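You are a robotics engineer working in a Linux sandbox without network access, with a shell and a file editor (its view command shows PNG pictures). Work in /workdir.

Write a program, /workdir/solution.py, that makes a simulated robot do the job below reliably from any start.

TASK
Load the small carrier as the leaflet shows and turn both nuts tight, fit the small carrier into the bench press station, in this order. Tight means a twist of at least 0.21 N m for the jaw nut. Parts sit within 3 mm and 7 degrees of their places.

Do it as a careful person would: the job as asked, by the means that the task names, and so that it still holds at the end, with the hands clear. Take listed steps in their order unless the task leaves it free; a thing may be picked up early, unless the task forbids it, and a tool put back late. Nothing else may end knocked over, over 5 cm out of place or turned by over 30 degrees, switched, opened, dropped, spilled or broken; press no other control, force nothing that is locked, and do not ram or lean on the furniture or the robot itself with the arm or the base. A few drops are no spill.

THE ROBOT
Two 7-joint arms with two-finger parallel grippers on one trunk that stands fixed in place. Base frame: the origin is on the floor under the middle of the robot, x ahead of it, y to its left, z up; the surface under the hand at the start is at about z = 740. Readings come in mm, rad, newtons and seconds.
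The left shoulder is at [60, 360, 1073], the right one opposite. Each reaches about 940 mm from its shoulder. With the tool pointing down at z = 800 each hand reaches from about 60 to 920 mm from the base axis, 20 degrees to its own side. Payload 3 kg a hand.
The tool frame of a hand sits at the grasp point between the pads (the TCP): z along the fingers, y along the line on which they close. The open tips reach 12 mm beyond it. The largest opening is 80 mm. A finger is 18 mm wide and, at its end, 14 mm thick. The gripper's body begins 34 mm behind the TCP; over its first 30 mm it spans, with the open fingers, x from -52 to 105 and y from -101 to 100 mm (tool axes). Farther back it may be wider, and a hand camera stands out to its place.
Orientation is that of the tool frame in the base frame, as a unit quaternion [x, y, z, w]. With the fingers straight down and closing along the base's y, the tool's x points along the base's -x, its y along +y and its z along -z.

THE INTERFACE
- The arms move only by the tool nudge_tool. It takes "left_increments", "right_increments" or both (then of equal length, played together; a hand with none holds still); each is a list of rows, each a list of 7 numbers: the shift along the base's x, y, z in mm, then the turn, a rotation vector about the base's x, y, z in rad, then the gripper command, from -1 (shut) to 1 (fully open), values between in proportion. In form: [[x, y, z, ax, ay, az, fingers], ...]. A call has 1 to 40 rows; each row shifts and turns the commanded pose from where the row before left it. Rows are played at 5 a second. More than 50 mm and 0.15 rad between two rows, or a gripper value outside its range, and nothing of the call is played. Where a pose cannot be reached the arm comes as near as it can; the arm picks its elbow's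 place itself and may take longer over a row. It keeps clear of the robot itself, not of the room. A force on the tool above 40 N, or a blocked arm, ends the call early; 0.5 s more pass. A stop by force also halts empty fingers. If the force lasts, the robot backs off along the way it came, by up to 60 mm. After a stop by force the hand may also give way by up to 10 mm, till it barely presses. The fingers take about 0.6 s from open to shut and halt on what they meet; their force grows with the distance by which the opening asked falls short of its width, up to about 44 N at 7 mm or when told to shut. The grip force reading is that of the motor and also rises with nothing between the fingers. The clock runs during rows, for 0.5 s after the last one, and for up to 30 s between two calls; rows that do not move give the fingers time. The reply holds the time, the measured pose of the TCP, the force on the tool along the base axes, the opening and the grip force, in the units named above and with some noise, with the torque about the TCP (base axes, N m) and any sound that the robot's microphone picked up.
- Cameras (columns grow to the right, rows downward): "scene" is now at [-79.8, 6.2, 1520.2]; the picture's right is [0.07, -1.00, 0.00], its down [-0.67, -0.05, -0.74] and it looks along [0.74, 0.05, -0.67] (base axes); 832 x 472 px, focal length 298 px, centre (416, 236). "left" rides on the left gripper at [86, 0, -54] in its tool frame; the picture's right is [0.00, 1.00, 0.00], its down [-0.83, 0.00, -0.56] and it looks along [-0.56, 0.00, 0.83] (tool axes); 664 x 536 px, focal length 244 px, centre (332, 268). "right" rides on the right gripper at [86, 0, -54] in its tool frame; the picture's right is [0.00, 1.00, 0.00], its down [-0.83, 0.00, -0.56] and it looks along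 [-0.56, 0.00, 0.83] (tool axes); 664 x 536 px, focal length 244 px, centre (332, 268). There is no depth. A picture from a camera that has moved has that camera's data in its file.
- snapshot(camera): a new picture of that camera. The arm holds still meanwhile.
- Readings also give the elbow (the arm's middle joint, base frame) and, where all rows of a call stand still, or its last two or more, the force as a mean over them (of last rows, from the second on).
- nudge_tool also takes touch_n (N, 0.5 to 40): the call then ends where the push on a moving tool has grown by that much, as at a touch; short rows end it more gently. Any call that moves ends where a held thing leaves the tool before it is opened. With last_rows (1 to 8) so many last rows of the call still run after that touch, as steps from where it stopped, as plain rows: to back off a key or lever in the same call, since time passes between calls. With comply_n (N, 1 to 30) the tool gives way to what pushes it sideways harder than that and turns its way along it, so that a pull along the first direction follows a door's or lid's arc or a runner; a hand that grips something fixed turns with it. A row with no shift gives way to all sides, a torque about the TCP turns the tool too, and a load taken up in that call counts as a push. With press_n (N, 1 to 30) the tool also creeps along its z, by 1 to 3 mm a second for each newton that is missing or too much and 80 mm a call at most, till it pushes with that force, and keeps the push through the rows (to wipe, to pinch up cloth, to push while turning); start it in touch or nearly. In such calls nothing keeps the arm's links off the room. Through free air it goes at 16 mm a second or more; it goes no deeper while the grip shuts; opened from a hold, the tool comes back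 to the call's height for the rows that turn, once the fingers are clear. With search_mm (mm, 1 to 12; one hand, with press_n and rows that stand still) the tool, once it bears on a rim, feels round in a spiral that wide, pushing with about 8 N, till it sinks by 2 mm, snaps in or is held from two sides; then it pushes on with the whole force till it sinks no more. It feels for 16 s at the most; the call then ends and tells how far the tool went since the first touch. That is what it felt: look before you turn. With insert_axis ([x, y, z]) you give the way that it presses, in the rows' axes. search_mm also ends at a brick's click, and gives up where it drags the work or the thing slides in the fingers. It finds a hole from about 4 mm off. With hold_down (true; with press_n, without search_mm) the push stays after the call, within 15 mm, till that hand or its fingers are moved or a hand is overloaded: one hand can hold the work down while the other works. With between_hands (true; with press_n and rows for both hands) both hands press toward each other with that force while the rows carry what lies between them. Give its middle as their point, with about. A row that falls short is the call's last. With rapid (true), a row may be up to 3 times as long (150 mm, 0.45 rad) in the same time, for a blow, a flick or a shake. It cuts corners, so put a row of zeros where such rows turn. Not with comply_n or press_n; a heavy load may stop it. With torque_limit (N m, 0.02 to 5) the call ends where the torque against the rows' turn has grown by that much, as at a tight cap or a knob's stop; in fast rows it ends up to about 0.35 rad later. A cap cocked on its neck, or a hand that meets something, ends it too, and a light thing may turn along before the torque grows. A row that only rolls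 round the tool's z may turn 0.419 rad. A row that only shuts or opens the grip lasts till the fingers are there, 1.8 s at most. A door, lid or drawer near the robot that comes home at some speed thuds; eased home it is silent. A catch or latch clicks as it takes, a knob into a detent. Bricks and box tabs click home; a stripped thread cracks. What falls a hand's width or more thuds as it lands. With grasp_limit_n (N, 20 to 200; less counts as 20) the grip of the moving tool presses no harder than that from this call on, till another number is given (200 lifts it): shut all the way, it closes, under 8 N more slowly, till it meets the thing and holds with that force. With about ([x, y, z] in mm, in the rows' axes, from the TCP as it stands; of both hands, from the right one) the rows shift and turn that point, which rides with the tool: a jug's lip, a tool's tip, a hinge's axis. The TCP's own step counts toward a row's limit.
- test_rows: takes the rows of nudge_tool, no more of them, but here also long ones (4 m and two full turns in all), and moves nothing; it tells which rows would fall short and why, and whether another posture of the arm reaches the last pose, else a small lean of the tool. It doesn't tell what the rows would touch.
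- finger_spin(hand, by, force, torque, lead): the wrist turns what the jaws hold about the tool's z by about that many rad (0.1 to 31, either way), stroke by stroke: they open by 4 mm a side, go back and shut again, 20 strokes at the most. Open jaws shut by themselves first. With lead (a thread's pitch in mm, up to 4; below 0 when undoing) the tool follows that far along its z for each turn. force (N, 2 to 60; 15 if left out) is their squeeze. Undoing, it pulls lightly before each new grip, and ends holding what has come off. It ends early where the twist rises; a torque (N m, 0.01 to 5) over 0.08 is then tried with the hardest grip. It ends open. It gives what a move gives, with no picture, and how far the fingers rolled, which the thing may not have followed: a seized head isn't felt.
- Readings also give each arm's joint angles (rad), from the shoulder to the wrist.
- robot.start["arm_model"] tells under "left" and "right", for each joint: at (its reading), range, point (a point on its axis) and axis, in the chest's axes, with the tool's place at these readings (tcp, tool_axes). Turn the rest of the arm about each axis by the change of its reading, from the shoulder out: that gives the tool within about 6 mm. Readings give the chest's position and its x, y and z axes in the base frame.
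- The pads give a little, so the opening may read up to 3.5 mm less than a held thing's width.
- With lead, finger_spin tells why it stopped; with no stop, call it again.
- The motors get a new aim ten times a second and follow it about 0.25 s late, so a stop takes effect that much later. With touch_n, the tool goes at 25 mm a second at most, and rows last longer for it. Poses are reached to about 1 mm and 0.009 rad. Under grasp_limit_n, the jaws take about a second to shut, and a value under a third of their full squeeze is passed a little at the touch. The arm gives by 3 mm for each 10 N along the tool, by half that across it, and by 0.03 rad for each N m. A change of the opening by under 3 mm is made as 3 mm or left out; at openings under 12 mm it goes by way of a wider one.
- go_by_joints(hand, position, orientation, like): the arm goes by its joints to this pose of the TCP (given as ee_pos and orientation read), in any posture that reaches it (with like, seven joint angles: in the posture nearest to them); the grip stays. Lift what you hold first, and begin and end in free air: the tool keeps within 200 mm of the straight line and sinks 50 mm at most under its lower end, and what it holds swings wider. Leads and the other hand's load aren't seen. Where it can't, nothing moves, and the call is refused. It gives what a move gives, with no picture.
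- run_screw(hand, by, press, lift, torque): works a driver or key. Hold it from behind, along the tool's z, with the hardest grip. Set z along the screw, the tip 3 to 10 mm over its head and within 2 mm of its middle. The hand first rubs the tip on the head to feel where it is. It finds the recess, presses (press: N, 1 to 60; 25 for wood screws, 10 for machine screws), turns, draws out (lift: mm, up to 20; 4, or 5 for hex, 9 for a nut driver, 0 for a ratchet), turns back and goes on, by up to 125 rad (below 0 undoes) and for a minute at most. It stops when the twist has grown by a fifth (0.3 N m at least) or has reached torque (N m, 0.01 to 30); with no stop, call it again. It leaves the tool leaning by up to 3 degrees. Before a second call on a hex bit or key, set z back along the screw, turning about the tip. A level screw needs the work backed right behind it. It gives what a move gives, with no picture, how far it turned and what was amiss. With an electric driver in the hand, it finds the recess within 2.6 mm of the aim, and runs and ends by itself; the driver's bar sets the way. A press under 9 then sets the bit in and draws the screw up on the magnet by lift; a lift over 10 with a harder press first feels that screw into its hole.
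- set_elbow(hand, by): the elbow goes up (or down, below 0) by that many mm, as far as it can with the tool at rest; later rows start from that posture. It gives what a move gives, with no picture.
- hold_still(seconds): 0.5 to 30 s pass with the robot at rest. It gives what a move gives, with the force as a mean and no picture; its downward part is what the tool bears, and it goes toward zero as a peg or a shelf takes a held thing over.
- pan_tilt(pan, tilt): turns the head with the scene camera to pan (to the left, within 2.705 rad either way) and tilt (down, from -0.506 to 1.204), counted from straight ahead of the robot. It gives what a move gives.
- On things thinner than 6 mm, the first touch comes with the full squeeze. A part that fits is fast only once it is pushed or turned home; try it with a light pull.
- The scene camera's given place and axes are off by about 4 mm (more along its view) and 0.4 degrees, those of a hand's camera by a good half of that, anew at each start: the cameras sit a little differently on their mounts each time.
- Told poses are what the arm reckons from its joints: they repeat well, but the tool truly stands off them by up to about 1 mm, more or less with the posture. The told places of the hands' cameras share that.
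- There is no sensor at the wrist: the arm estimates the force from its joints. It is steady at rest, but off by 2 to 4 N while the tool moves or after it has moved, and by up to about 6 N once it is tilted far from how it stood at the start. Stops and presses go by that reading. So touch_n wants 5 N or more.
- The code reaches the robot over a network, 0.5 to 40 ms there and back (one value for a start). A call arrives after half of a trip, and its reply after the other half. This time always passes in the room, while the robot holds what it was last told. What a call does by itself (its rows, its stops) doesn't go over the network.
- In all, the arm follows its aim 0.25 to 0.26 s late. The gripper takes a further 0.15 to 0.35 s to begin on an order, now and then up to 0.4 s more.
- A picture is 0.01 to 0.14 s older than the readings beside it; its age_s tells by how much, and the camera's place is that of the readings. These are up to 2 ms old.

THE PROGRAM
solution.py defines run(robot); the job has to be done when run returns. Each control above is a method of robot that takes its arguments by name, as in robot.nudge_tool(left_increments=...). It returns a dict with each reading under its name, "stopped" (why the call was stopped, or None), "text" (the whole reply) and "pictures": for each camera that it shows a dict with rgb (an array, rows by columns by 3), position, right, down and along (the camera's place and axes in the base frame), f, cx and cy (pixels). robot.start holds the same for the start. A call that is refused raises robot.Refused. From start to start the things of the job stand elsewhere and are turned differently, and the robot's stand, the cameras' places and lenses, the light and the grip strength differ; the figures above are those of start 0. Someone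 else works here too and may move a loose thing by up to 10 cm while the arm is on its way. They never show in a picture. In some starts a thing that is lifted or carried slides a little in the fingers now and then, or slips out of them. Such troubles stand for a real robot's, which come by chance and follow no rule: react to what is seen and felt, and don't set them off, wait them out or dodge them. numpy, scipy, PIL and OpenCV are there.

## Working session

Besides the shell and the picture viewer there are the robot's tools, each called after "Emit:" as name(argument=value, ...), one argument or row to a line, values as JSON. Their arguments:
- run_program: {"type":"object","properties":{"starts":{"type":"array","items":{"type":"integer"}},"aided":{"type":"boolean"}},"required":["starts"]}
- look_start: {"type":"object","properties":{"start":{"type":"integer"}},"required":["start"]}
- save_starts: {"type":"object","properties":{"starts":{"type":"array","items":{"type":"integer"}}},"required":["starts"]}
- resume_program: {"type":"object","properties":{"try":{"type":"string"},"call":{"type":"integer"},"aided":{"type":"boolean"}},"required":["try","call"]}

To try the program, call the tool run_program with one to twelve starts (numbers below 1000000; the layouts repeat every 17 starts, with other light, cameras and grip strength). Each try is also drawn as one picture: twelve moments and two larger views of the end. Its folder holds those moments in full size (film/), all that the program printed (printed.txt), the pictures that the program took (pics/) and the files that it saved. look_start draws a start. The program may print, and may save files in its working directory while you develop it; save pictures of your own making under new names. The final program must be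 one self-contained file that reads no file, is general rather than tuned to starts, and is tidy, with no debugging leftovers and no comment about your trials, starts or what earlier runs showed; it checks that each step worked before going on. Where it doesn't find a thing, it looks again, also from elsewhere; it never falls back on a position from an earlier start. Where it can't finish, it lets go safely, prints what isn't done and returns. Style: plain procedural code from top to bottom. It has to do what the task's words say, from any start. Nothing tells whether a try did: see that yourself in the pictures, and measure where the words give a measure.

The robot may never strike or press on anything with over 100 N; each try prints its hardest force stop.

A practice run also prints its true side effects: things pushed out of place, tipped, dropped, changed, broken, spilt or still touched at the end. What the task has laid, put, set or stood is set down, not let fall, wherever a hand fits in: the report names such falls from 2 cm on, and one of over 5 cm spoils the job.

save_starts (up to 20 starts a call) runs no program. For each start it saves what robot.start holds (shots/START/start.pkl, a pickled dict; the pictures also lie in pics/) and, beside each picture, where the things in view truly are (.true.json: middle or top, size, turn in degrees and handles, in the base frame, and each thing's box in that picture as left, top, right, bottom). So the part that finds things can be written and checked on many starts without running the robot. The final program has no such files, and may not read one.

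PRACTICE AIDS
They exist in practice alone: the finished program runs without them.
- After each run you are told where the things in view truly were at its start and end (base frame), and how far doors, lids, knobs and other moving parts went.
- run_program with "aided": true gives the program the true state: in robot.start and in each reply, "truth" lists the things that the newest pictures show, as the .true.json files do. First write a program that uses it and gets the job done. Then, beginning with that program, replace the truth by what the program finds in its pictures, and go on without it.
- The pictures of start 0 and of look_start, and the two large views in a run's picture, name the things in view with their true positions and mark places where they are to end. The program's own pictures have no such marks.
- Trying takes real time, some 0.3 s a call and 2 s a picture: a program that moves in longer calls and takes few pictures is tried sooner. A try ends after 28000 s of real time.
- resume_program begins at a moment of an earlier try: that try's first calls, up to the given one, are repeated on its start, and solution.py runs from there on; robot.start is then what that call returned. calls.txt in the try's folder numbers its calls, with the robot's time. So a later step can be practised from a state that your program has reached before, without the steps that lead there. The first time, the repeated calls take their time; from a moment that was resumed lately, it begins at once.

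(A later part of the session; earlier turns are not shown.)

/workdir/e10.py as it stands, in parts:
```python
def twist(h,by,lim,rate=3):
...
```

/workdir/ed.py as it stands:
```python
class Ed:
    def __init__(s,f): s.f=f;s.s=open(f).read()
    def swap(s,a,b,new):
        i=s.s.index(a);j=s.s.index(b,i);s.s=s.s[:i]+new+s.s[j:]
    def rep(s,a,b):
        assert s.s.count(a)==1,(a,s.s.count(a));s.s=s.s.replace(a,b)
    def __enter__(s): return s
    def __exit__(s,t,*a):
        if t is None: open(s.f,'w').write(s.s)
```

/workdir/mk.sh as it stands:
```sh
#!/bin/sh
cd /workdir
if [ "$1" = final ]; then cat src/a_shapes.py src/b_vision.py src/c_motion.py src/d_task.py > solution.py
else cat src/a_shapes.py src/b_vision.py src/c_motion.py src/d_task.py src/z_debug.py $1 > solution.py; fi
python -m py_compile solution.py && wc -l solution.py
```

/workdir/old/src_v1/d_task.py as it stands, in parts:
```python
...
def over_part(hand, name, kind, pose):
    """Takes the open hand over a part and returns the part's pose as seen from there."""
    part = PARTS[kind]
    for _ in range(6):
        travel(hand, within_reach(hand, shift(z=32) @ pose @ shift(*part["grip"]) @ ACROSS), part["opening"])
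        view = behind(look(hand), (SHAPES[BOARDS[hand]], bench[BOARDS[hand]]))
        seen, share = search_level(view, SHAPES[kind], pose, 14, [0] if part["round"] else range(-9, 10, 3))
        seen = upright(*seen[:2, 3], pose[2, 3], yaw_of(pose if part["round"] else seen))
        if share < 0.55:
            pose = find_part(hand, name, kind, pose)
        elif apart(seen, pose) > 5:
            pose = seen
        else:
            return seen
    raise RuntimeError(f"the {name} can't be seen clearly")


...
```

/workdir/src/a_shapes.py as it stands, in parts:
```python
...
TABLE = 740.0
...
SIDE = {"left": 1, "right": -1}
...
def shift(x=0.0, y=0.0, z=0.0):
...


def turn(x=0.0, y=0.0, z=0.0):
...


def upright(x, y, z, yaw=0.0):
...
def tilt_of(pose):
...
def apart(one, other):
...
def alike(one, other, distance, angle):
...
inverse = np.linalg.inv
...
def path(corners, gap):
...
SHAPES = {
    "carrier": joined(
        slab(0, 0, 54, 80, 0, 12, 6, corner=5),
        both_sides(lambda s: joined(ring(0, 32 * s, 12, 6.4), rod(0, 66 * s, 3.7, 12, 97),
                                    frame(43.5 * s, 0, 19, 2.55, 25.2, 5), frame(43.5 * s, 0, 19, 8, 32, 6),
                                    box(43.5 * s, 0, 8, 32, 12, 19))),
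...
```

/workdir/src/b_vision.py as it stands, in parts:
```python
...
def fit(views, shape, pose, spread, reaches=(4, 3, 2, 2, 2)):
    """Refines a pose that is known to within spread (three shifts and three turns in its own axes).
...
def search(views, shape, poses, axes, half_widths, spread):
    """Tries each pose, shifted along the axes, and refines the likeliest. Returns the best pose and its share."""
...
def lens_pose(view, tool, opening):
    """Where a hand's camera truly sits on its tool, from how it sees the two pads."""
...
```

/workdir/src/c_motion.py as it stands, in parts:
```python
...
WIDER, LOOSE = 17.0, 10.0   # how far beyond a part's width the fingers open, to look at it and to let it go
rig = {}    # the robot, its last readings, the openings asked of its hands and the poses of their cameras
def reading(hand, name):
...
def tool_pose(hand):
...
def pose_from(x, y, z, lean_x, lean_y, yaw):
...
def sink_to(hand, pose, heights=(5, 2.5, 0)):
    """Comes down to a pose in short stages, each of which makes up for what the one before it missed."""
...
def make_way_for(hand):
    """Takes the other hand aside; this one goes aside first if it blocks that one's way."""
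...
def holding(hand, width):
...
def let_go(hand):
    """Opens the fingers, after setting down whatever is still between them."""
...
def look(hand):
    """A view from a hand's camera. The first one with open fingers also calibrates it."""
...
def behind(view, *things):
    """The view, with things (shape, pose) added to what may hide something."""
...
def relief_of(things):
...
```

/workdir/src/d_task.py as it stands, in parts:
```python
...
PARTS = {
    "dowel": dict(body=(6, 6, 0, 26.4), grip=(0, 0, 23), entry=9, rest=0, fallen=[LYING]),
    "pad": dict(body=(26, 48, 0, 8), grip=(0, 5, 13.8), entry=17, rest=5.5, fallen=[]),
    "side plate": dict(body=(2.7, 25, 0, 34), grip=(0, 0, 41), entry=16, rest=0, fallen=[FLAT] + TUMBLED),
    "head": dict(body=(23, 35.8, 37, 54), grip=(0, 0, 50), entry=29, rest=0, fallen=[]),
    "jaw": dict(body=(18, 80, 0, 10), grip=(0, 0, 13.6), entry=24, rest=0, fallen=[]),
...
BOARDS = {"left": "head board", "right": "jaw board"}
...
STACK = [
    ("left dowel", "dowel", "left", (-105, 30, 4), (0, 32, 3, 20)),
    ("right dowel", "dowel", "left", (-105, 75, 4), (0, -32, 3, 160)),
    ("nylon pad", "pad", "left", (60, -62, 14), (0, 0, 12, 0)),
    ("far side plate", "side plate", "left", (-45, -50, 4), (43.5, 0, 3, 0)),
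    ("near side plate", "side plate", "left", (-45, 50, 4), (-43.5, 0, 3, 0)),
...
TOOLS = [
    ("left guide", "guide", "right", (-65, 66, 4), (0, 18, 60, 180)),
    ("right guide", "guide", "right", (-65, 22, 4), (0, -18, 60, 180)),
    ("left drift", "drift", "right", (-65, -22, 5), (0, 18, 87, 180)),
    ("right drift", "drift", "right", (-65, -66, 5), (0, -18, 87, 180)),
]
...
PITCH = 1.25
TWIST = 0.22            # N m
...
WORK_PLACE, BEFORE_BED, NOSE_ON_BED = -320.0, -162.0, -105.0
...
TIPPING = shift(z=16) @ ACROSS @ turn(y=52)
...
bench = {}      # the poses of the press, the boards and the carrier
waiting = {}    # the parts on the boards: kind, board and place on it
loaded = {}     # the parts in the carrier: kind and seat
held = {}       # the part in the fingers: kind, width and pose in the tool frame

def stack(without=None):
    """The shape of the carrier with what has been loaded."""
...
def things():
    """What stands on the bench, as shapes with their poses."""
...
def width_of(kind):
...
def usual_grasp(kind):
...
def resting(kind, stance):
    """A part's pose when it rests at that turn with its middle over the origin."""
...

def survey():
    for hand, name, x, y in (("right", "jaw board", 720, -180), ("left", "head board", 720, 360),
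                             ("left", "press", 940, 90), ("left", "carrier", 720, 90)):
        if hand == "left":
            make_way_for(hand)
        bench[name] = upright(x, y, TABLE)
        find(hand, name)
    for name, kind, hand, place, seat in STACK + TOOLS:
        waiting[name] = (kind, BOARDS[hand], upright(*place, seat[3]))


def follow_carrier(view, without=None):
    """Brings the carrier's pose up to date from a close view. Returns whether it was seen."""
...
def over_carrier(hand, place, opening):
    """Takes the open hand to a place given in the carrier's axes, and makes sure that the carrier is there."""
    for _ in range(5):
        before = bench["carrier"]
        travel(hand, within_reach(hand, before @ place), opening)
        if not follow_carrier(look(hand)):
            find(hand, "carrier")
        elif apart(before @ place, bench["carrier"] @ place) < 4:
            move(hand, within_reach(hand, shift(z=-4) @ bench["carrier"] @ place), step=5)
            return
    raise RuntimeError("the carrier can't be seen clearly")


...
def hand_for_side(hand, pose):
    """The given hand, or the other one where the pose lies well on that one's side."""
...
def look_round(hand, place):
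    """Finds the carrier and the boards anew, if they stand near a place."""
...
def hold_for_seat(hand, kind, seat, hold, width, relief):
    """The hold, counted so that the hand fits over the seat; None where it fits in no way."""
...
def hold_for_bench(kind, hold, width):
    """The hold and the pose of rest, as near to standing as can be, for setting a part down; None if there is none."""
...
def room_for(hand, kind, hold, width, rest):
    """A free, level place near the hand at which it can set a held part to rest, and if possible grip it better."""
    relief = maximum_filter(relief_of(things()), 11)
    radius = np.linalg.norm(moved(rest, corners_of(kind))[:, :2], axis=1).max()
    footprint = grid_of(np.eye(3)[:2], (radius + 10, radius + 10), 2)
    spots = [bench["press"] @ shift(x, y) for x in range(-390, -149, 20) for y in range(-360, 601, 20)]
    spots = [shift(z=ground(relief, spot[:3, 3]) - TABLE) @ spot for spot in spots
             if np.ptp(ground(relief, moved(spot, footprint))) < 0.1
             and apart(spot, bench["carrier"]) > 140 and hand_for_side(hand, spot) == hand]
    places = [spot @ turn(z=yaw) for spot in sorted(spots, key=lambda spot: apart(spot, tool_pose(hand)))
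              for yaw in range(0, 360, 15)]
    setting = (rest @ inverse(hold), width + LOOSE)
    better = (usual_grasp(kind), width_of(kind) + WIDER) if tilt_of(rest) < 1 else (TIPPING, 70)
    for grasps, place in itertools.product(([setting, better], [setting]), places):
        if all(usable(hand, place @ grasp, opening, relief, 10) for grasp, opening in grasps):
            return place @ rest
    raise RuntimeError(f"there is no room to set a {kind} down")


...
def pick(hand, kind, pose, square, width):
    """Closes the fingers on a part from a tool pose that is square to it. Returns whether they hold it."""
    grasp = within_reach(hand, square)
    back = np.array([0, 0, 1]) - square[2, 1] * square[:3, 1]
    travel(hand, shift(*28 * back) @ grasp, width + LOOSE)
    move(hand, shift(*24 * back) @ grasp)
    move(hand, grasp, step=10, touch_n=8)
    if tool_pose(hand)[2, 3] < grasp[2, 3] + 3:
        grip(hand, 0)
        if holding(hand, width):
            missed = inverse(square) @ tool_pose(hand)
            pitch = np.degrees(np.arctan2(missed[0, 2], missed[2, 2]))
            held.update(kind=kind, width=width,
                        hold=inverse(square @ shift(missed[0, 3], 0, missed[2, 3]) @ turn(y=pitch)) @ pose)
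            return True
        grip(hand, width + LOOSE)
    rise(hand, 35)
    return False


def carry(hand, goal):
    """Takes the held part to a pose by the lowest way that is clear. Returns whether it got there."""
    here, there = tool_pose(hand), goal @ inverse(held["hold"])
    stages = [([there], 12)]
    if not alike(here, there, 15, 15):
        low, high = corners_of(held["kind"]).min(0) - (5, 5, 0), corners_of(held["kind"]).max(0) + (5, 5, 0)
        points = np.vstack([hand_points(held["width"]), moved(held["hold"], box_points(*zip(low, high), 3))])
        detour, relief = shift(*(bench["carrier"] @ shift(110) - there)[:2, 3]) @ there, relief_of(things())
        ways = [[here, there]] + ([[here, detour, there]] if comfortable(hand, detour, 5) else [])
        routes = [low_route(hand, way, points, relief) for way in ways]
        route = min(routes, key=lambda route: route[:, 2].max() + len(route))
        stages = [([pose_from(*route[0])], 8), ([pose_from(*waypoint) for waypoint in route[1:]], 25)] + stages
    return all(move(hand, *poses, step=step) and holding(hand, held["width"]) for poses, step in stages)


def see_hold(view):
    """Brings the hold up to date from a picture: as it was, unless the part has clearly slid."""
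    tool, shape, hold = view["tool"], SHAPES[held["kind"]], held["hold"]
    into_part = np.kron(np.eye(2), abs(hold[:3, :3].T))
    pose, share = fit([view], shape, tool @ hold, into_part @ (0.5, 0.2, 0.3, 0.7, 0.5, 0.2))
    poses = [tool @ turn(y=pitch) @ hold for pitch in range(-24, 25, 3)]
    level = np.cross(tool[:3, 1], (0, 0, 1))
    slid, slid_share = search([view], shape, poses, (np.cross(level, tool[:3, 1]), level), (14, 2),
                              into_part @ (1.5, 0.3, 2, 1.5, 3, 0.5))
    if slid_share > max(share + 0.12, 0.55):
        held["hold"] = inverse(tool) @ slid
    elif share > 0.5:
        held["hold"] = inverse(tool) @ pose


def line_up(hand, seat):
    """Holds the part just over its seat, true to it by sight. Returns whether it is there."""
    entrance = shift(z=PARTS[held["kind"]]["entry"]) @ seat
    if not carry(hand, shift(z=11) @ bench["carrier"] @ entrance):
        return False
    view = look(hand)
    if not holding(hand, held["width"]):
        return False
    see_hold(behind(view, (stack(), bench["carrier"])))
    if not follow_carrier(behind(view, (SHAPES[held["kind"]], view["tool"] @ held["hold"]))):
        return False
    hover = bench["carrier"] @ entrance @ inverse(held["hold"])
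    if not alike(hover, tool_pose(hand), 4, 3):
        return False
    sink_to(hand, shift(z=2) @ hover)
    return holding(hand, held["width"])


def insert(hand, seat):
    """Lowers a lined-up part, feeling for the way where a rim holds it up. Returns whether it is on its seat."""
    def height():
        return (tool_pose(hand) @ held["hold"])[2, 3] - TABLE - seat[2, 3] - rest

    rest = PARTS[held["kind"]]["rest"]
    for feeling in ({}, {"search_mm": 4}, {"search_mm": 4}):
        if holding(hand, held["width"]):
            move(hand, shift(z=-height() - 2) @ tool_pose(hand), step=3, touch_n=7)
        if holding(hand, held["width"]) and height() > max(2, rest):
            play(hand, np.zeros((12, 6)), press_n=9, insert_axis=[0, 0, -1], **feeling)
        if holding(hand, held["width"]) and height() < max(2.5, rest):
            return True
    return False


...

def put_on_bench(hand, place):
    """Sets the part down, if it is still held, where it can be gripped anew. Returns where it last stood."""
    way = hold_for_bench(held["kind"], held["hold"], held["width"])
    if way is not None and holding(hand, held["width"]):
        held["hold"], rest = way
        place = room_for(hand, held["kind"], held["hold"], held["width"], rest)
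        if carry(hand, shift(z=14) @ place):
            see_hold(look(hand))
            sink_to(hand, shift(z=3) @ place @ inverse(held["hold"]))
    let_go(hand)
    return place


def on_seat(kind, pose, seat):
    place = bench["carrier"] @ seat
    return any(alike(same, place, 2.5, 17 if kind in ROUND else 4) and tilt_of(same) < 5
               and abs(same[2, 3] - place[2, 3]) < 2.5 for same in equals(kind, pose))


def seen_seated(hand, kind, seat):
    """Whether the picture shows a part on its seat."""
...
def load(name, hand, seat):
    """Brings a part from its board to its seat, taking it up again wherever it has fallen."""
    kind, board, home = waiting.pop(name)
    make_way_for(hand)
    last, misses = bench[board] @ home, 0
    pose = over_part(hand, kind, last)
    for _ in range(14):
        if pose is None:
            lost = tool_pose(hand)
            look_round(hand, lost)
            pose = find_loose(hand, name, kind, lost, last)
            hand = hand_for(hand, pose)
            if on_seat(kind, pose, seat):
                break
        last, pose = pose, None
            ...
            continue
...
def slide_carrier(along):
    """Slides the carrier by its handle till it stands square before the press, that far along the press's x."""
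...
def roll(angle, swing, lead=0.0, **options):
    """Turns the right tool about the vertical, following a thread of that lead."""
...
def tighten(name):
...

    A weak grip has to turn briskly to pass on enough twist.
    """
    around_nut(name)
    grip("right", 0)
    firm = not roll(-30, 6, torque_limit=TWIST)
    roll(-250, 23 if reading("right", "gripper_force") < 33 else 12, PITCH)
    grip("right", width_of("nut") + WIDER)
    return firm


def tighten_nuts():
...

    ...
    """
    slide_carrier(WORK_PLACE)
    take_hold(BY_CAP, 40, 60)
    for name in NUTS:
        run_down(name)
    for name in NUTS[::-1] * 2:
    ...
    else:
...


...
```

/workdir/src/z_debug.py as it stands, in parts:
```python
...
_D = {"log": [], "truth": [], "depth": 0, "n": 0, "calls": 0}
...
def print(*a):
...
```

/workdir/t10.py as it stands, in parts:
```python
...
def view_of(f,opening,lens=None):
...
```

```bash
cd /workdir && python3 - <<'E'
from ed import Ed
with Ed('src/d_task.py') as e:
    e.rep("held = {}       # the part in the fingers: kind, width and pose in the tool frame",
          "held = {}       # the part in the fingers: kind, width, pose in the tool frame and whether it dangles")
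    e.rep('''            held.update(kind=kind, width=width,
''','''            held.update(kind=kind, width=width, dangles=False,
''')
    e.rep('''def carry(hand, goal):
    """Takes the held part to a pose by the lowest way that is clear. Returns whether it got there."""
    here, there = tool_pose(hand), goal @ inverse(held["hold"])
    stages = [([there], 12)]
''','''def carry(hand, goal, short_by=0):
    """Takes the held part to a pose, or that far short of it, by the lowest clear way. Returns whether it did."""
    here, there = tool_pose(hand), goal @ inverse(held["hold"])
    stages = [] if short_by else [([there], 12)]
''')
    e.rep('''        route = min(routes, key=lambda route: route[:, 2].max() + len(route))
        stages = [([pose_from(*route[0])], 8), ([pose_from(*waypoint) for waypoint in route[1:]], 25)] + stages
''','''        route = [pose_from(*waypoint) for waypoint in min(routes, key=lambda route: route[:, 2].max() + len(route))]
        while len(route) > 1 and apart(route[-1], there) < short_by:
            route.pop()
        stages = [(route[:1], 8), (route[1:], 25)] + stages
''')
    e.swap('def see_hold(view):','def insert(hand, seat):','''def see_hold(view):
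    """Brings the hold up to date from a picture. Returns whether the part sits in the fingers as it did.

    A part that has slid far, or can't be made out at all, is taken to dangle.
    """
    tool, shape, hold = view["tool"], SHAPES[held["kind"]], held["hold"]
    into_part = np.kron(np.eye(2), abs(hold[:3, :3].T))
    level = np.cross(tool[:3, 1], (0, 0, 1))
    ways, spread = (np.cross(level, tool[:3, 1]), level), into_part @ (1.5, 0.3, 2, 1.5, 3, 0.5)
    pose, share = fit([view], shape, tool @ hold, into_part @ (0.5, 0.2, 0.3, 0.7, 0.5, 0.2))
    poses = [tool @ turn(y=pitch) @ hold for pitch in range(-24, 25, 3)]
    slid, slid_share = search([view], shape, poses, ways, (14, 2), spread)
    poses = [shift(z=-sag) @ tool @ turn(y=pitch) @ hold for pitch in range(-60, 61, 4) for sag in (8, 24)]
    hung, hung_share = search([view], shape, poses, ways, (9, 14), spread)
    if hung_share > max(share + 0.2, slid_share + 0.2, 0.7):
        held.update(hold=inverse(tool) @ hung, dangles=True)
    elif slid_share > max(share + 0.12, 0.55):
        held["hold"] = inverse(tool) @ slid
    elif max(share, slid_share) < 0.4:
        held["dangles"] = True
    else:
        if share > 0.5:
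            held["hold"] = inverse(tool) @ pose
        return True
    return False


def line_up(hand, seat):
    """Holds the part just over its seat, true to it by sight. Returns whether it is there.

    The hold is also checked on the way in, since a part that hangs lower would push the carrier along.
    """
    entrance = shift(z=PARTS[held["kind"]]["entry"]) @ seat
    goal = shift(z=11) @ bench["carrier"] @ entrance
    distance = apart(tool_pose(hand) @ held["hold"], goal)
    for short_by in [stop for stop in (105, 50) if distance > stop + 30] + [0]:
        if not carry(hand, goal, short_by):
            return False
        view = look(hand)
        if not (holding(hand, held["width"]) and see_hold(behind(view, (stack(), bench["carrier"])))):
            return False
    if not follow_carrier(behind(view, (SHAPES[held["kind"]], view["tool"] @ held["hold"]))):
        return False
    hover = bench["carrier"] @ entrance @ inverse(held["hold"])
    if not alike(hover, tool_pose(hand), 4, 3):
        return False
    sink_to(hand, shift(z=2) @ hover)
    return holding(hand, held["width"])


''')
    e.rep('''    for _ in range(5):
        hold = hold_for_seat(hand, held["kind"], seat, held["hold"], held["width"], relief_of(things()))
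        if hold is None or not holding(hand, held["width"]):
''','''    for _ in range(6):
        hold = hold_for_seat(hand, held["kind"], seat, held["hold"], held["width"], relief_of(things()))
        if hold is None or held["dangles"] or not holding(hand, held["width"]):
''')
    e.swap('def put_on_bench(hand, place):','def on_seat(kind, pose, seat):','''def put_on_bench(hand, place):
    """Sets the part down, if it is still held, where it can be gripped anew. Returns where it last stood.

    A part that dangles is not tipped or lowered on the way, and is let down by touch.
    """
    kind, width, pose = held["kind"], held["width"], tool_pose(hand) @ held["hold"]
    way = hold_for_bench(kind, held["hold"], width)
    if holding(hand, width) and (held["dangles"] or way is None):
        place = room_for(hand, kind, held["hold"], width, resting(kind, shift(*-pose[:3, 3]) @ pose))
        carry(hand, shift(z=max(14, (pose - place)[2, 3])) @ place)
    elif holding(hand, width):
        held["hold"], rest = way
        place = room_for(hand, kind, held["hold"], width, rest)
        if carry(hand, shift(z=14) @ place) and (see_hold(look(hand)) or not held["dangles"]):
            sink_to(hand, shift(z=3) @ place @ inverse(held["hold"]))
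    let_go(hand)
    return place


''')
    e.rep('''             and apart(spot, bench["carrier"]) > 140 and hand_for_side(hand, spot) == hand]
''','''             and min(apart(spot, bench["carrier"]), apart(spot, bench["press"] @ shift(WORK_PLACE))) > 140
             and hand_for_side(hand, spot) == hand]
''')
    e.rep('''    better = (usual_grasp(kind), width_of(kind) + WIDER) if tilt_of(rest) < 1 else (TIPPING, 70)
''','''    lying = PARTS[kind]["fallen"] and tilt_of(rest) > 1
    better = (TIPPING, 70) if lying else (usual_grasp(kind), width_of(kind) + WIDER)
''')
    e.rep('''    kind, board, home = waiting.pop(name)
    make_way_for(hand)
''','''    slide_carrier(WORK_PLACE)
    kind, board, home = waiting.pop(name)
    make_way_for(hand)
''')
    e.rep('''            look_round(hand, lost)
            pose = find_loose''','''            look_round(hand, lost)
            slide_carrier(WORK_PLACE)
            pose = find_loose''')
    e.rep('''        survey()
        slide_carrier(WORK_PLACE)
''','''        survey()
''')
    e.rep('''    A weak grip has to turn briskly to pass on enough twist.
''','''    A weak grip has to turn briskly to pass on enough twist; a strong one stops before it strains the thread.
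''')
    e.rep('''    roll(-250, 23 if reading("right", "gripper_force") < 33 else 12, PITCH)
''','''    if reading("right", "gripper_force") < 33:
        roll(-250, 23, PITCH)
    else:
        roll(-250, 12, PITCH, torque_limit=2 * TWIST)
''')
E
grep -n "lying\b" src/*.py; python3 - <<'E'
import sys,glob,base64,pickle
sys.path.insert(0,'/workdir')
from t10 import *
D='/workdir/runs/066_start112/pics/'
lens={}
for h in SIDE:
    v=view_of(sorted(glob.glob(D+f'*{h}.png'))[1],79.6); lens[h],sh=lens_pose(v,v['tool'],79.6); print(sh)
open('/workdir/src/_res.py','w').write(f'''

def _run(robot):
    rig.update(robot=robot, readings=robot.start, opening={{"left": 63, "right": 80}}, lens={{h: np.array(m) for h, m in {({h:m.tolist() for h,m in lens.items()})!r}.items()}})
    bench.update({{"press": upright(960, 90, TABLE), "carrier": upright(640, 90, TABLE), "head board": upright(741, 359, TABLE, 16), "jaw board": upright(770, -151, TABLE, 3)}})
    for name, kind, hand, place, seat in STACK + TOOLS:
        waiting[name] = (kind, BOARDS[hand], upright(*place, seat[3]))
    for name, kind, hand, place, seat in STACK[:5]:
        waiting.pop(name); loaded[name] = (kind, upright(*seat))
    _D["calls"] = 127
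    for name, _, hand, _, seat in STACK[5:7]:
        load(name, hand, upright(*seat))
    make_way_for("left")
''')
E
./mk.sh src/_res.py
```

```text
src/d_task.py:406:    lying = PARTS[kind]["fallen"] and tilt_of(rest) > 1
src/d_task.py:407:    better = (TIPPING, 70) if lying else (usual_grasp(kind), width_of(kind) + WIDER)
1.0
0.999260583987423
1822 solution.py
```

Emit:
resume_program(
  try="066_start112",
  call=127,
  aided=true,
)

```text
start 112: the program ran to its end; ended at 441 s after 131 calls; force stops 0; side effects: none; picture: runs/072_start112/film.png
truly, at the start (base frame, mm): small carrier middle [741.0, 86.0, 789.0], turned -81.0 degrees; carrier dowel middle [620.0, 402.0, 757.0], turned -74.0 degrees; side plate middle [685.0, 395.0, 767.0], turned -74.0 degrees; carrier dowel middle [632.0, 359.0, 757.0], turned -74.0 degrees; side plate middle [712.0, 298.0, 767.0], turned -74.0 degrees; nylon pad middle [816.0, 316.0, 758.0], turned -74.0 degrees; finned head middle [782.0, 435.0, 781.0], turned -74.0 degrees; clamp jaw middle [832.0, -147.0, 763.0], turned -87.0 degrees; short guide middle [702.0, -88.0, 764.0], turned -87.0 degrees; guide drift middle [707.0, -176.0, 761.0], turned -87.0 degrees; short guide middle [704.0, -132.0, 764.0], turned -87.0 degrees; guide drift middle [709.0, -220.0, 761.0], turned -87.0 degrees; jaw nut middle [763.0, -111.0, 765.0], turned -87.0 degrees; jaw nut middle [767.0, -191.0, 765.0], turned -87.0 degrees; bench press station top [910.0, 90.0, 770.0], turned -90.0 degrees; jaw board middle [770.0, -151.0, 752.0], turned -87.0 degrees
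truly, at the end (base frame, mm): small carrier middle [591.0, 90.0, 789.0], turned -90.0 degrees; side plate middle [597.0, 91.0, 766.0], turned -90.0 degrees; side plate middle [684.0, 91.0, 766.0], turned -90.0 degrees; nylon pad middle [641.0, 90.0, 756.0], turned -90.0 degrees; finned head middle [640.0, 90.0, 787.0], turned -90.0 degrees; clamp jaw middle [641.0, 91.0, 819.0], turned -90.0 degrees; short guide middle [702.0, -88.0, 764.0], turned -87.0 degrees; guide drift middle [707.0, -176.0, 761.0], turned -87.0 degrees; short guide middle [704.0, -132.0, 764.0], turned -87.0 degrees; guide drift middle [709.0, -220.0, 761.0], turned -87.0 degrees; jaw nut middle [763.0, -111.0, 765.0], turned -87.0 degrees; jaw nut middle [767.0, -191.0, 765.0], turned -87.0 degrees; bench press station top [910.0, 90.0, 770.0], turned -90.0 degrees; head board middle [741.0, 359.0, 747.0], turned -74.0 degrees
```

```bash
cd /workdir; ls; ./pl.sh 072_start112 | head -120
```

```text
__pycache__
cal.pkl
devlib.py
e1.py
e10.py
e11.py
e12.py
e13.py
e2.py
e3.py
e4.py
e5.py
e6.py
e7.py
e8.py
e9.py
ed.py
geo.py
lens.pkl
lib2.py
logs.py
m_cal.py
m_cal2.py
m_car.py
m_fin0.py
m_jaw.py
m_press.py
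mk.sh
mont.py
off.py
off2.py
off3.py
old
pics
pl.sh
probe.py
res.py
runs
sheet.py
shots
solution.py
src
start0
summ.py
t.py
t1.py
t10.py
t11.py
t12.py
t13.py
t14.py
t15.py
t16.py
t17.py
t18.py
t2.py
t3.py
t4.py
t5.py
t6.py
t7.py
t8.py
t9.py
u1.py
u10.py
u2.py
u3.py
u4.py
u5.py
u6.py
u7.py
u8.py
u9.py
vis0.py
x1.py
x2.py
x3.py
 165.4 c127 == load finned head left
 165.4 c127 == slide_carrier
 170.3 c130 #130 over_part head (782.4 435.0 754.0 y15.8 t0.0) share 0.88 | true-est [-0.4 0. ] z [754.0, 808.0] yaw 16.0 tilt 0
 174.1 c133 l pick {'touch_n': 8} [782.8 434.5 803.4] F [-1.2, 0.2, 0.7] Tz 0.16 w 55.7 0.0
 175.9 c134 l pick {} [782.4 434.1 804.2] F [-3.0, -0.3, -0.2] Tz 0.09 w 46.1 22.3
 182.2 c138 #138 see_hold head (751.0 89.4 799.2 y-0.1 t0.4) share 0.23 | true-est [ 0. 19.6] z [776.0, 844.0] yaw 0.0 tilt 8
 182.2 c138 #138 see_hold head (750.9 83.2 785.9 y-0.1 t7.1) share 0.38 | true-est [ 0.1 25.8] z [776.0, 844.0] yaw 0.0 tilt 8
 182.2 c138 #138 see_hold head (751.0 106.3 799.1 y0.0 t32.6) share 0.62 | true-est [0. 2.7] z [776.0, 844.0] yaw 0.0 tilt 8
 182.2 c138 == put_on_bench left
 189.8 c142 l let_go {'touch_n': 6} [790.3 89.6 816.1] F [0.9, 0.4, -6.2] Tz 0.09 w 45.8 22.5 TOUCH
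 191.1 c143 l let_go {} [790. 89.4 817.4] F [0.1, -1.0, -0.6] Tz 0.07 w 56.0 0.0
 197.2 c147 == slide_carrier
 197.2 c147 == find_loose left finned head
 207.5 c156 truly [([790.0, 115.0, 767.0], 0.0, 0, [740.0, 794.0])]
 252.7 c165 refine 3 head (790.3 114.8 767.0 y0.0 t0.1) share 0.88 | true-est [-0.3 0.2] z [740.0, 794.0] yaw 0.0 tilt 0
 268.9 c168 l pick {'touch_n': 8} [790.6 114.3 789.3] F [0.9, -0.2, 0.4] Tz 0.13 w 56.0 0.1
 270.7 c169 l pick {} [790.2 114.3 788.9] F [-1.5, 2.7, 3.9] Tz 0.01 w 46.1 22.2
 273.6 c171 l carry {} [748.1 108. 849.3] F [-0.3, 0.3, -0.1] Tz -0.1 w 0.0 17.2 STOP the held thing left the tool; the commanded
 273.6 c171 == put_on_bench left
 279.4 c175 == slide_carrier
 279.4 c175 == find_loose left finned head
 290.4 c184 truly [([776.0, 115.0, 767.0], -1.0, 0, [740.0, 794.0])]
 338.4 c193 refine 3 head (776.0 114.9 767.0 y-0.8 t0.1) share 0.89 | true-est [-0. 0.1] z [740.0, 794.0] yaw -1.0 tilt 0
 354.5 c196 l pick {'touch_n': 8} [776. 114.9 789.5] F [-1.0, 0.1, 1.2] Tz 0.14 w 56.0 0.1
 356.1 c197 l pick {} [775.8 115.1 789.5] F [-1.9, 0.0, 1.1] Tz 0.15 w 46.1 22.2
 360.0 c201 #201 see_hold head (756.5 110.4 801.1 y-0.7 t0.3) share 0.92 | true-est [-0.5 -0.4] z [801.0, 855.0] yaw -1.0 tilt 0
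 360.0 c201 #201 see_hold head (756.5 110.3 801.2 y-0.7 t0.3) share 0.94 | true-est [-0.5 -0.3] z [801.0, 855.0] yaw -1.0 tilt 0
 360.0 c201 #201 see_hold head (756.5 110.3 801.2 y-0.7 t0.3) share 0.94 | true-est [-0.5 -0.3] z [801.0, 855.0] yaw -1.0 tilt 0
 363.6 c205 #205 see_hold head (699.0 100.3 799.8 y-0.2 t0.3) share 0.95 | true-est [-0. 0.7] z [800.0, 854.0] yaw 0.0 tilt 0
 363.6 c205 #205 see_hold head (699.0 100.3 799.8 y-0.2 t0.3) share 0.95 | true-est [0. 0.7] z [800.0, 854.0] yaw 0.0 tilt 0
 363.6 c205 #205 see_hold head (699.0 100.3 799.8 y-0.2 t0.3) share 0.95 | true-est [0. 0.7] z [800.0, 854.0] yaw 0.0 tilt 0
 368.6 c210 #210 see_hold head (641.7 89.4 799.8 y-0.1 t0.3) share 0.94 | true-est [ 0.3 -0.4] z [800.0, 854.0] yaw 0.0 tilt 0
 368.6 c210 #210 see_hold head (641.7 89.4 799.8 y-0.1 t0.3) share 0.94 | true-est [ 0.3 -0.4] z [800.0, 854.0] yaw 0.0 tilt 0
 368.6 c210 #210 see_hold head (641.7 89.4 799.8 y-0.1 t0.3) share 0.94 | true-est [ 0.3 -0.4] z [800.0, 854.0] yaw 0.0 tilt 0
 368.6 c210 #210 follow_carrier stack (640.8 90.1 739.9 y0.4 t0.0) share 0.82 | true-est [-0.3 0.3] z [740.0, 838.0] yaw 0.0 tilt 0
 371.9 c213 sunk err [-0.2 0.8 -0.6 -0.3 0.4 -0.1]
 374.6 c214 l insert {'touch_n': 7} [640.6 90.4 809.4] F [-1.1, -1.3, -1.4] Tz 0.15 w 46.1 22.0
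 378.2 c218 #218 follow_carrier stack (640.3 90.3 739.9 y0.1 t0.1) share 0.81 | true-est [ 0.2 -0.3] z [740.0, 838.0] yaw 0.0 tilt 0
 378.2 c218 #218 seen_seated head (640.7 90.1 760.0 y0.3 t0.2) share 0.90 | true-est [-0.7 -0.1] z [760.0, 814.0] yaw 0.0 tilt 0
 378.2 c218 == load clamp jaw right
 378.2 c218 == slide_carrier
 388.2 c222 #222 over_part jaw (832.3 -147.2 757.5 y-177.1 t0.0) share 0.98 | true-est [-0.3 0.2] z [758.0, 768.0] yaw 3.0 tilt 0
 388.2 c222 == draw_closer right
 395.3 c224 r draw_closer {'touch_n': 10} [ 862.8 -145.6 775.3] F [-2.0, 0.7, 1.4] Tz -0.01 w 44.1 0.0
 397.8 c225 r draw_closer {'touch_n': 30} [ 828.1 -147.5 781.2] F [6.8, 0.8, 8.2] Tz -0.02 w 44.1 0.1
 405.4 c229 #229 over_part jaw (809.0 -147.5 757.2 y-177.0 t0.0) share 0.98 | true-est [ 0. -0.5] z [758.0, 768.0] yaw 3.0 tilt 0
 407.7 c232 #232 over_part jaw (809.2 -147.6 757.5 y-177.0 t0.0) share 1.00 | true-est [-0.2 -0.4] z [758.0, 768.0] yaw 3.0 tilt 0
 411.5 c235 r pick {'touch_n': 8} [ 809.7 -148.4 773. ] F [0.1, 0.8, 0.8] Tz 0.2 w 46.1 0.1
 413.1 c236 r pick {} [ 809.8 -147.9 773.2] F [-0.2, 0.6, 3.9] Tz 0.17 w 36.0 22.2
 417.7 c240 #240 see_hold jaw (713.0 -11.9 808.1 y-178.7 t0.2) share 0.91 | true-est [-0. -0.1] z [809.0, 819.0] yaw 1.0 tilt 0
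 417.7 c240 #240 see_hold jaw (713.0 -11.9 808.1 y-178.7 t0.2) share 0.91 | true-est [-0. -0.1] z [809.0, 819.0] yaw 1.0 tilt 0
 417.7 c240 #240 see_hold jaw (713.0 -11.9 808.1 y-178.7 t0.2) share 0.91 | true-est [-0. -0.1] z [809.0, 819.0] yaw 1.0 tilt 0
 421.8 c244 #244 see_hold jaw (676.2 39.1 849.4 y-179.3 t0.3) share 0.92 | true-est [ 0.8 -1.1] z [850.0, 860.0] yaw 1.0 tilt 0
 421.8 c244 #244 see_hold jaw (676.2 39.1 849.4 y-179.3 t0.3) share 0.92 | true-est [ 0.8 -1.1] z [850.0, 860.0] yaw 1.0 tilt 0
 421.8 c244 #244 see_hold jaw (676.2 39.1 849.4 y-179.3 t0.3) share 0.92 | true-est [ 0.8 -1.1] z [850.0, 860.0] yaw 1.0 tilt 0
 426.2 c249 #249 see_hold jaw (640.2 90.5 849.2 y-179.8 t0.2) share 0.95 | true-est [-0.2 -0.5] z [850.0, 860.0] yaw 0.0 tilt 0
 426.2 c249 #249 see_hold jaw (640.2 90.5 849.2 y-179.8 t0.1) share 0.95 | true-est [-0.2 -0.5] z [850.0, 860.0] yaw 0.0 tilt 0
 426.2 c249 #249 see_hold jaw (640.2 90.5 849.2 y-179.8 t0.1) share 0.95 | true-est [-0.2 -0.5] z [850.0, 860.0] yaw 0.0 tilt 0
 426.2 c249 #249 follow_carrier stack (640.1 91.0 739.9 y0.2 t0.1) share 0.80 | true-est [ 0.4 -0.8] z [740.0, 838.0] yaw 0.0 tilt 0
 429.6 c252 sunk err [-0.2 -0.3 -0.5 0.1 0.4 0.4]
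 432.1 c253 r insert {'touch_n': 7} [640.4 90.9 829.4] F [-1.8, 0.1, 2.7] Tz -0.08 w 36.0 21.9
 435.8 c257 #257 follow_carrier stack (640.0 91.0 739.6 y0.2 t0.1) share 0.76 | true-est [ 0.4 -0.9] z [740.0, 838.0] yaw 0.0 tilt 0
 435.8 c257 #257 seen_seated jaw (640.5 91.1 813.1 y-179.9 t0.1) share 0.95 | true-est [ 0.5 -0.1] z [814.0, 824.0] yaw 0.0 tilt 0
 441.3 c258 RETURNED
```

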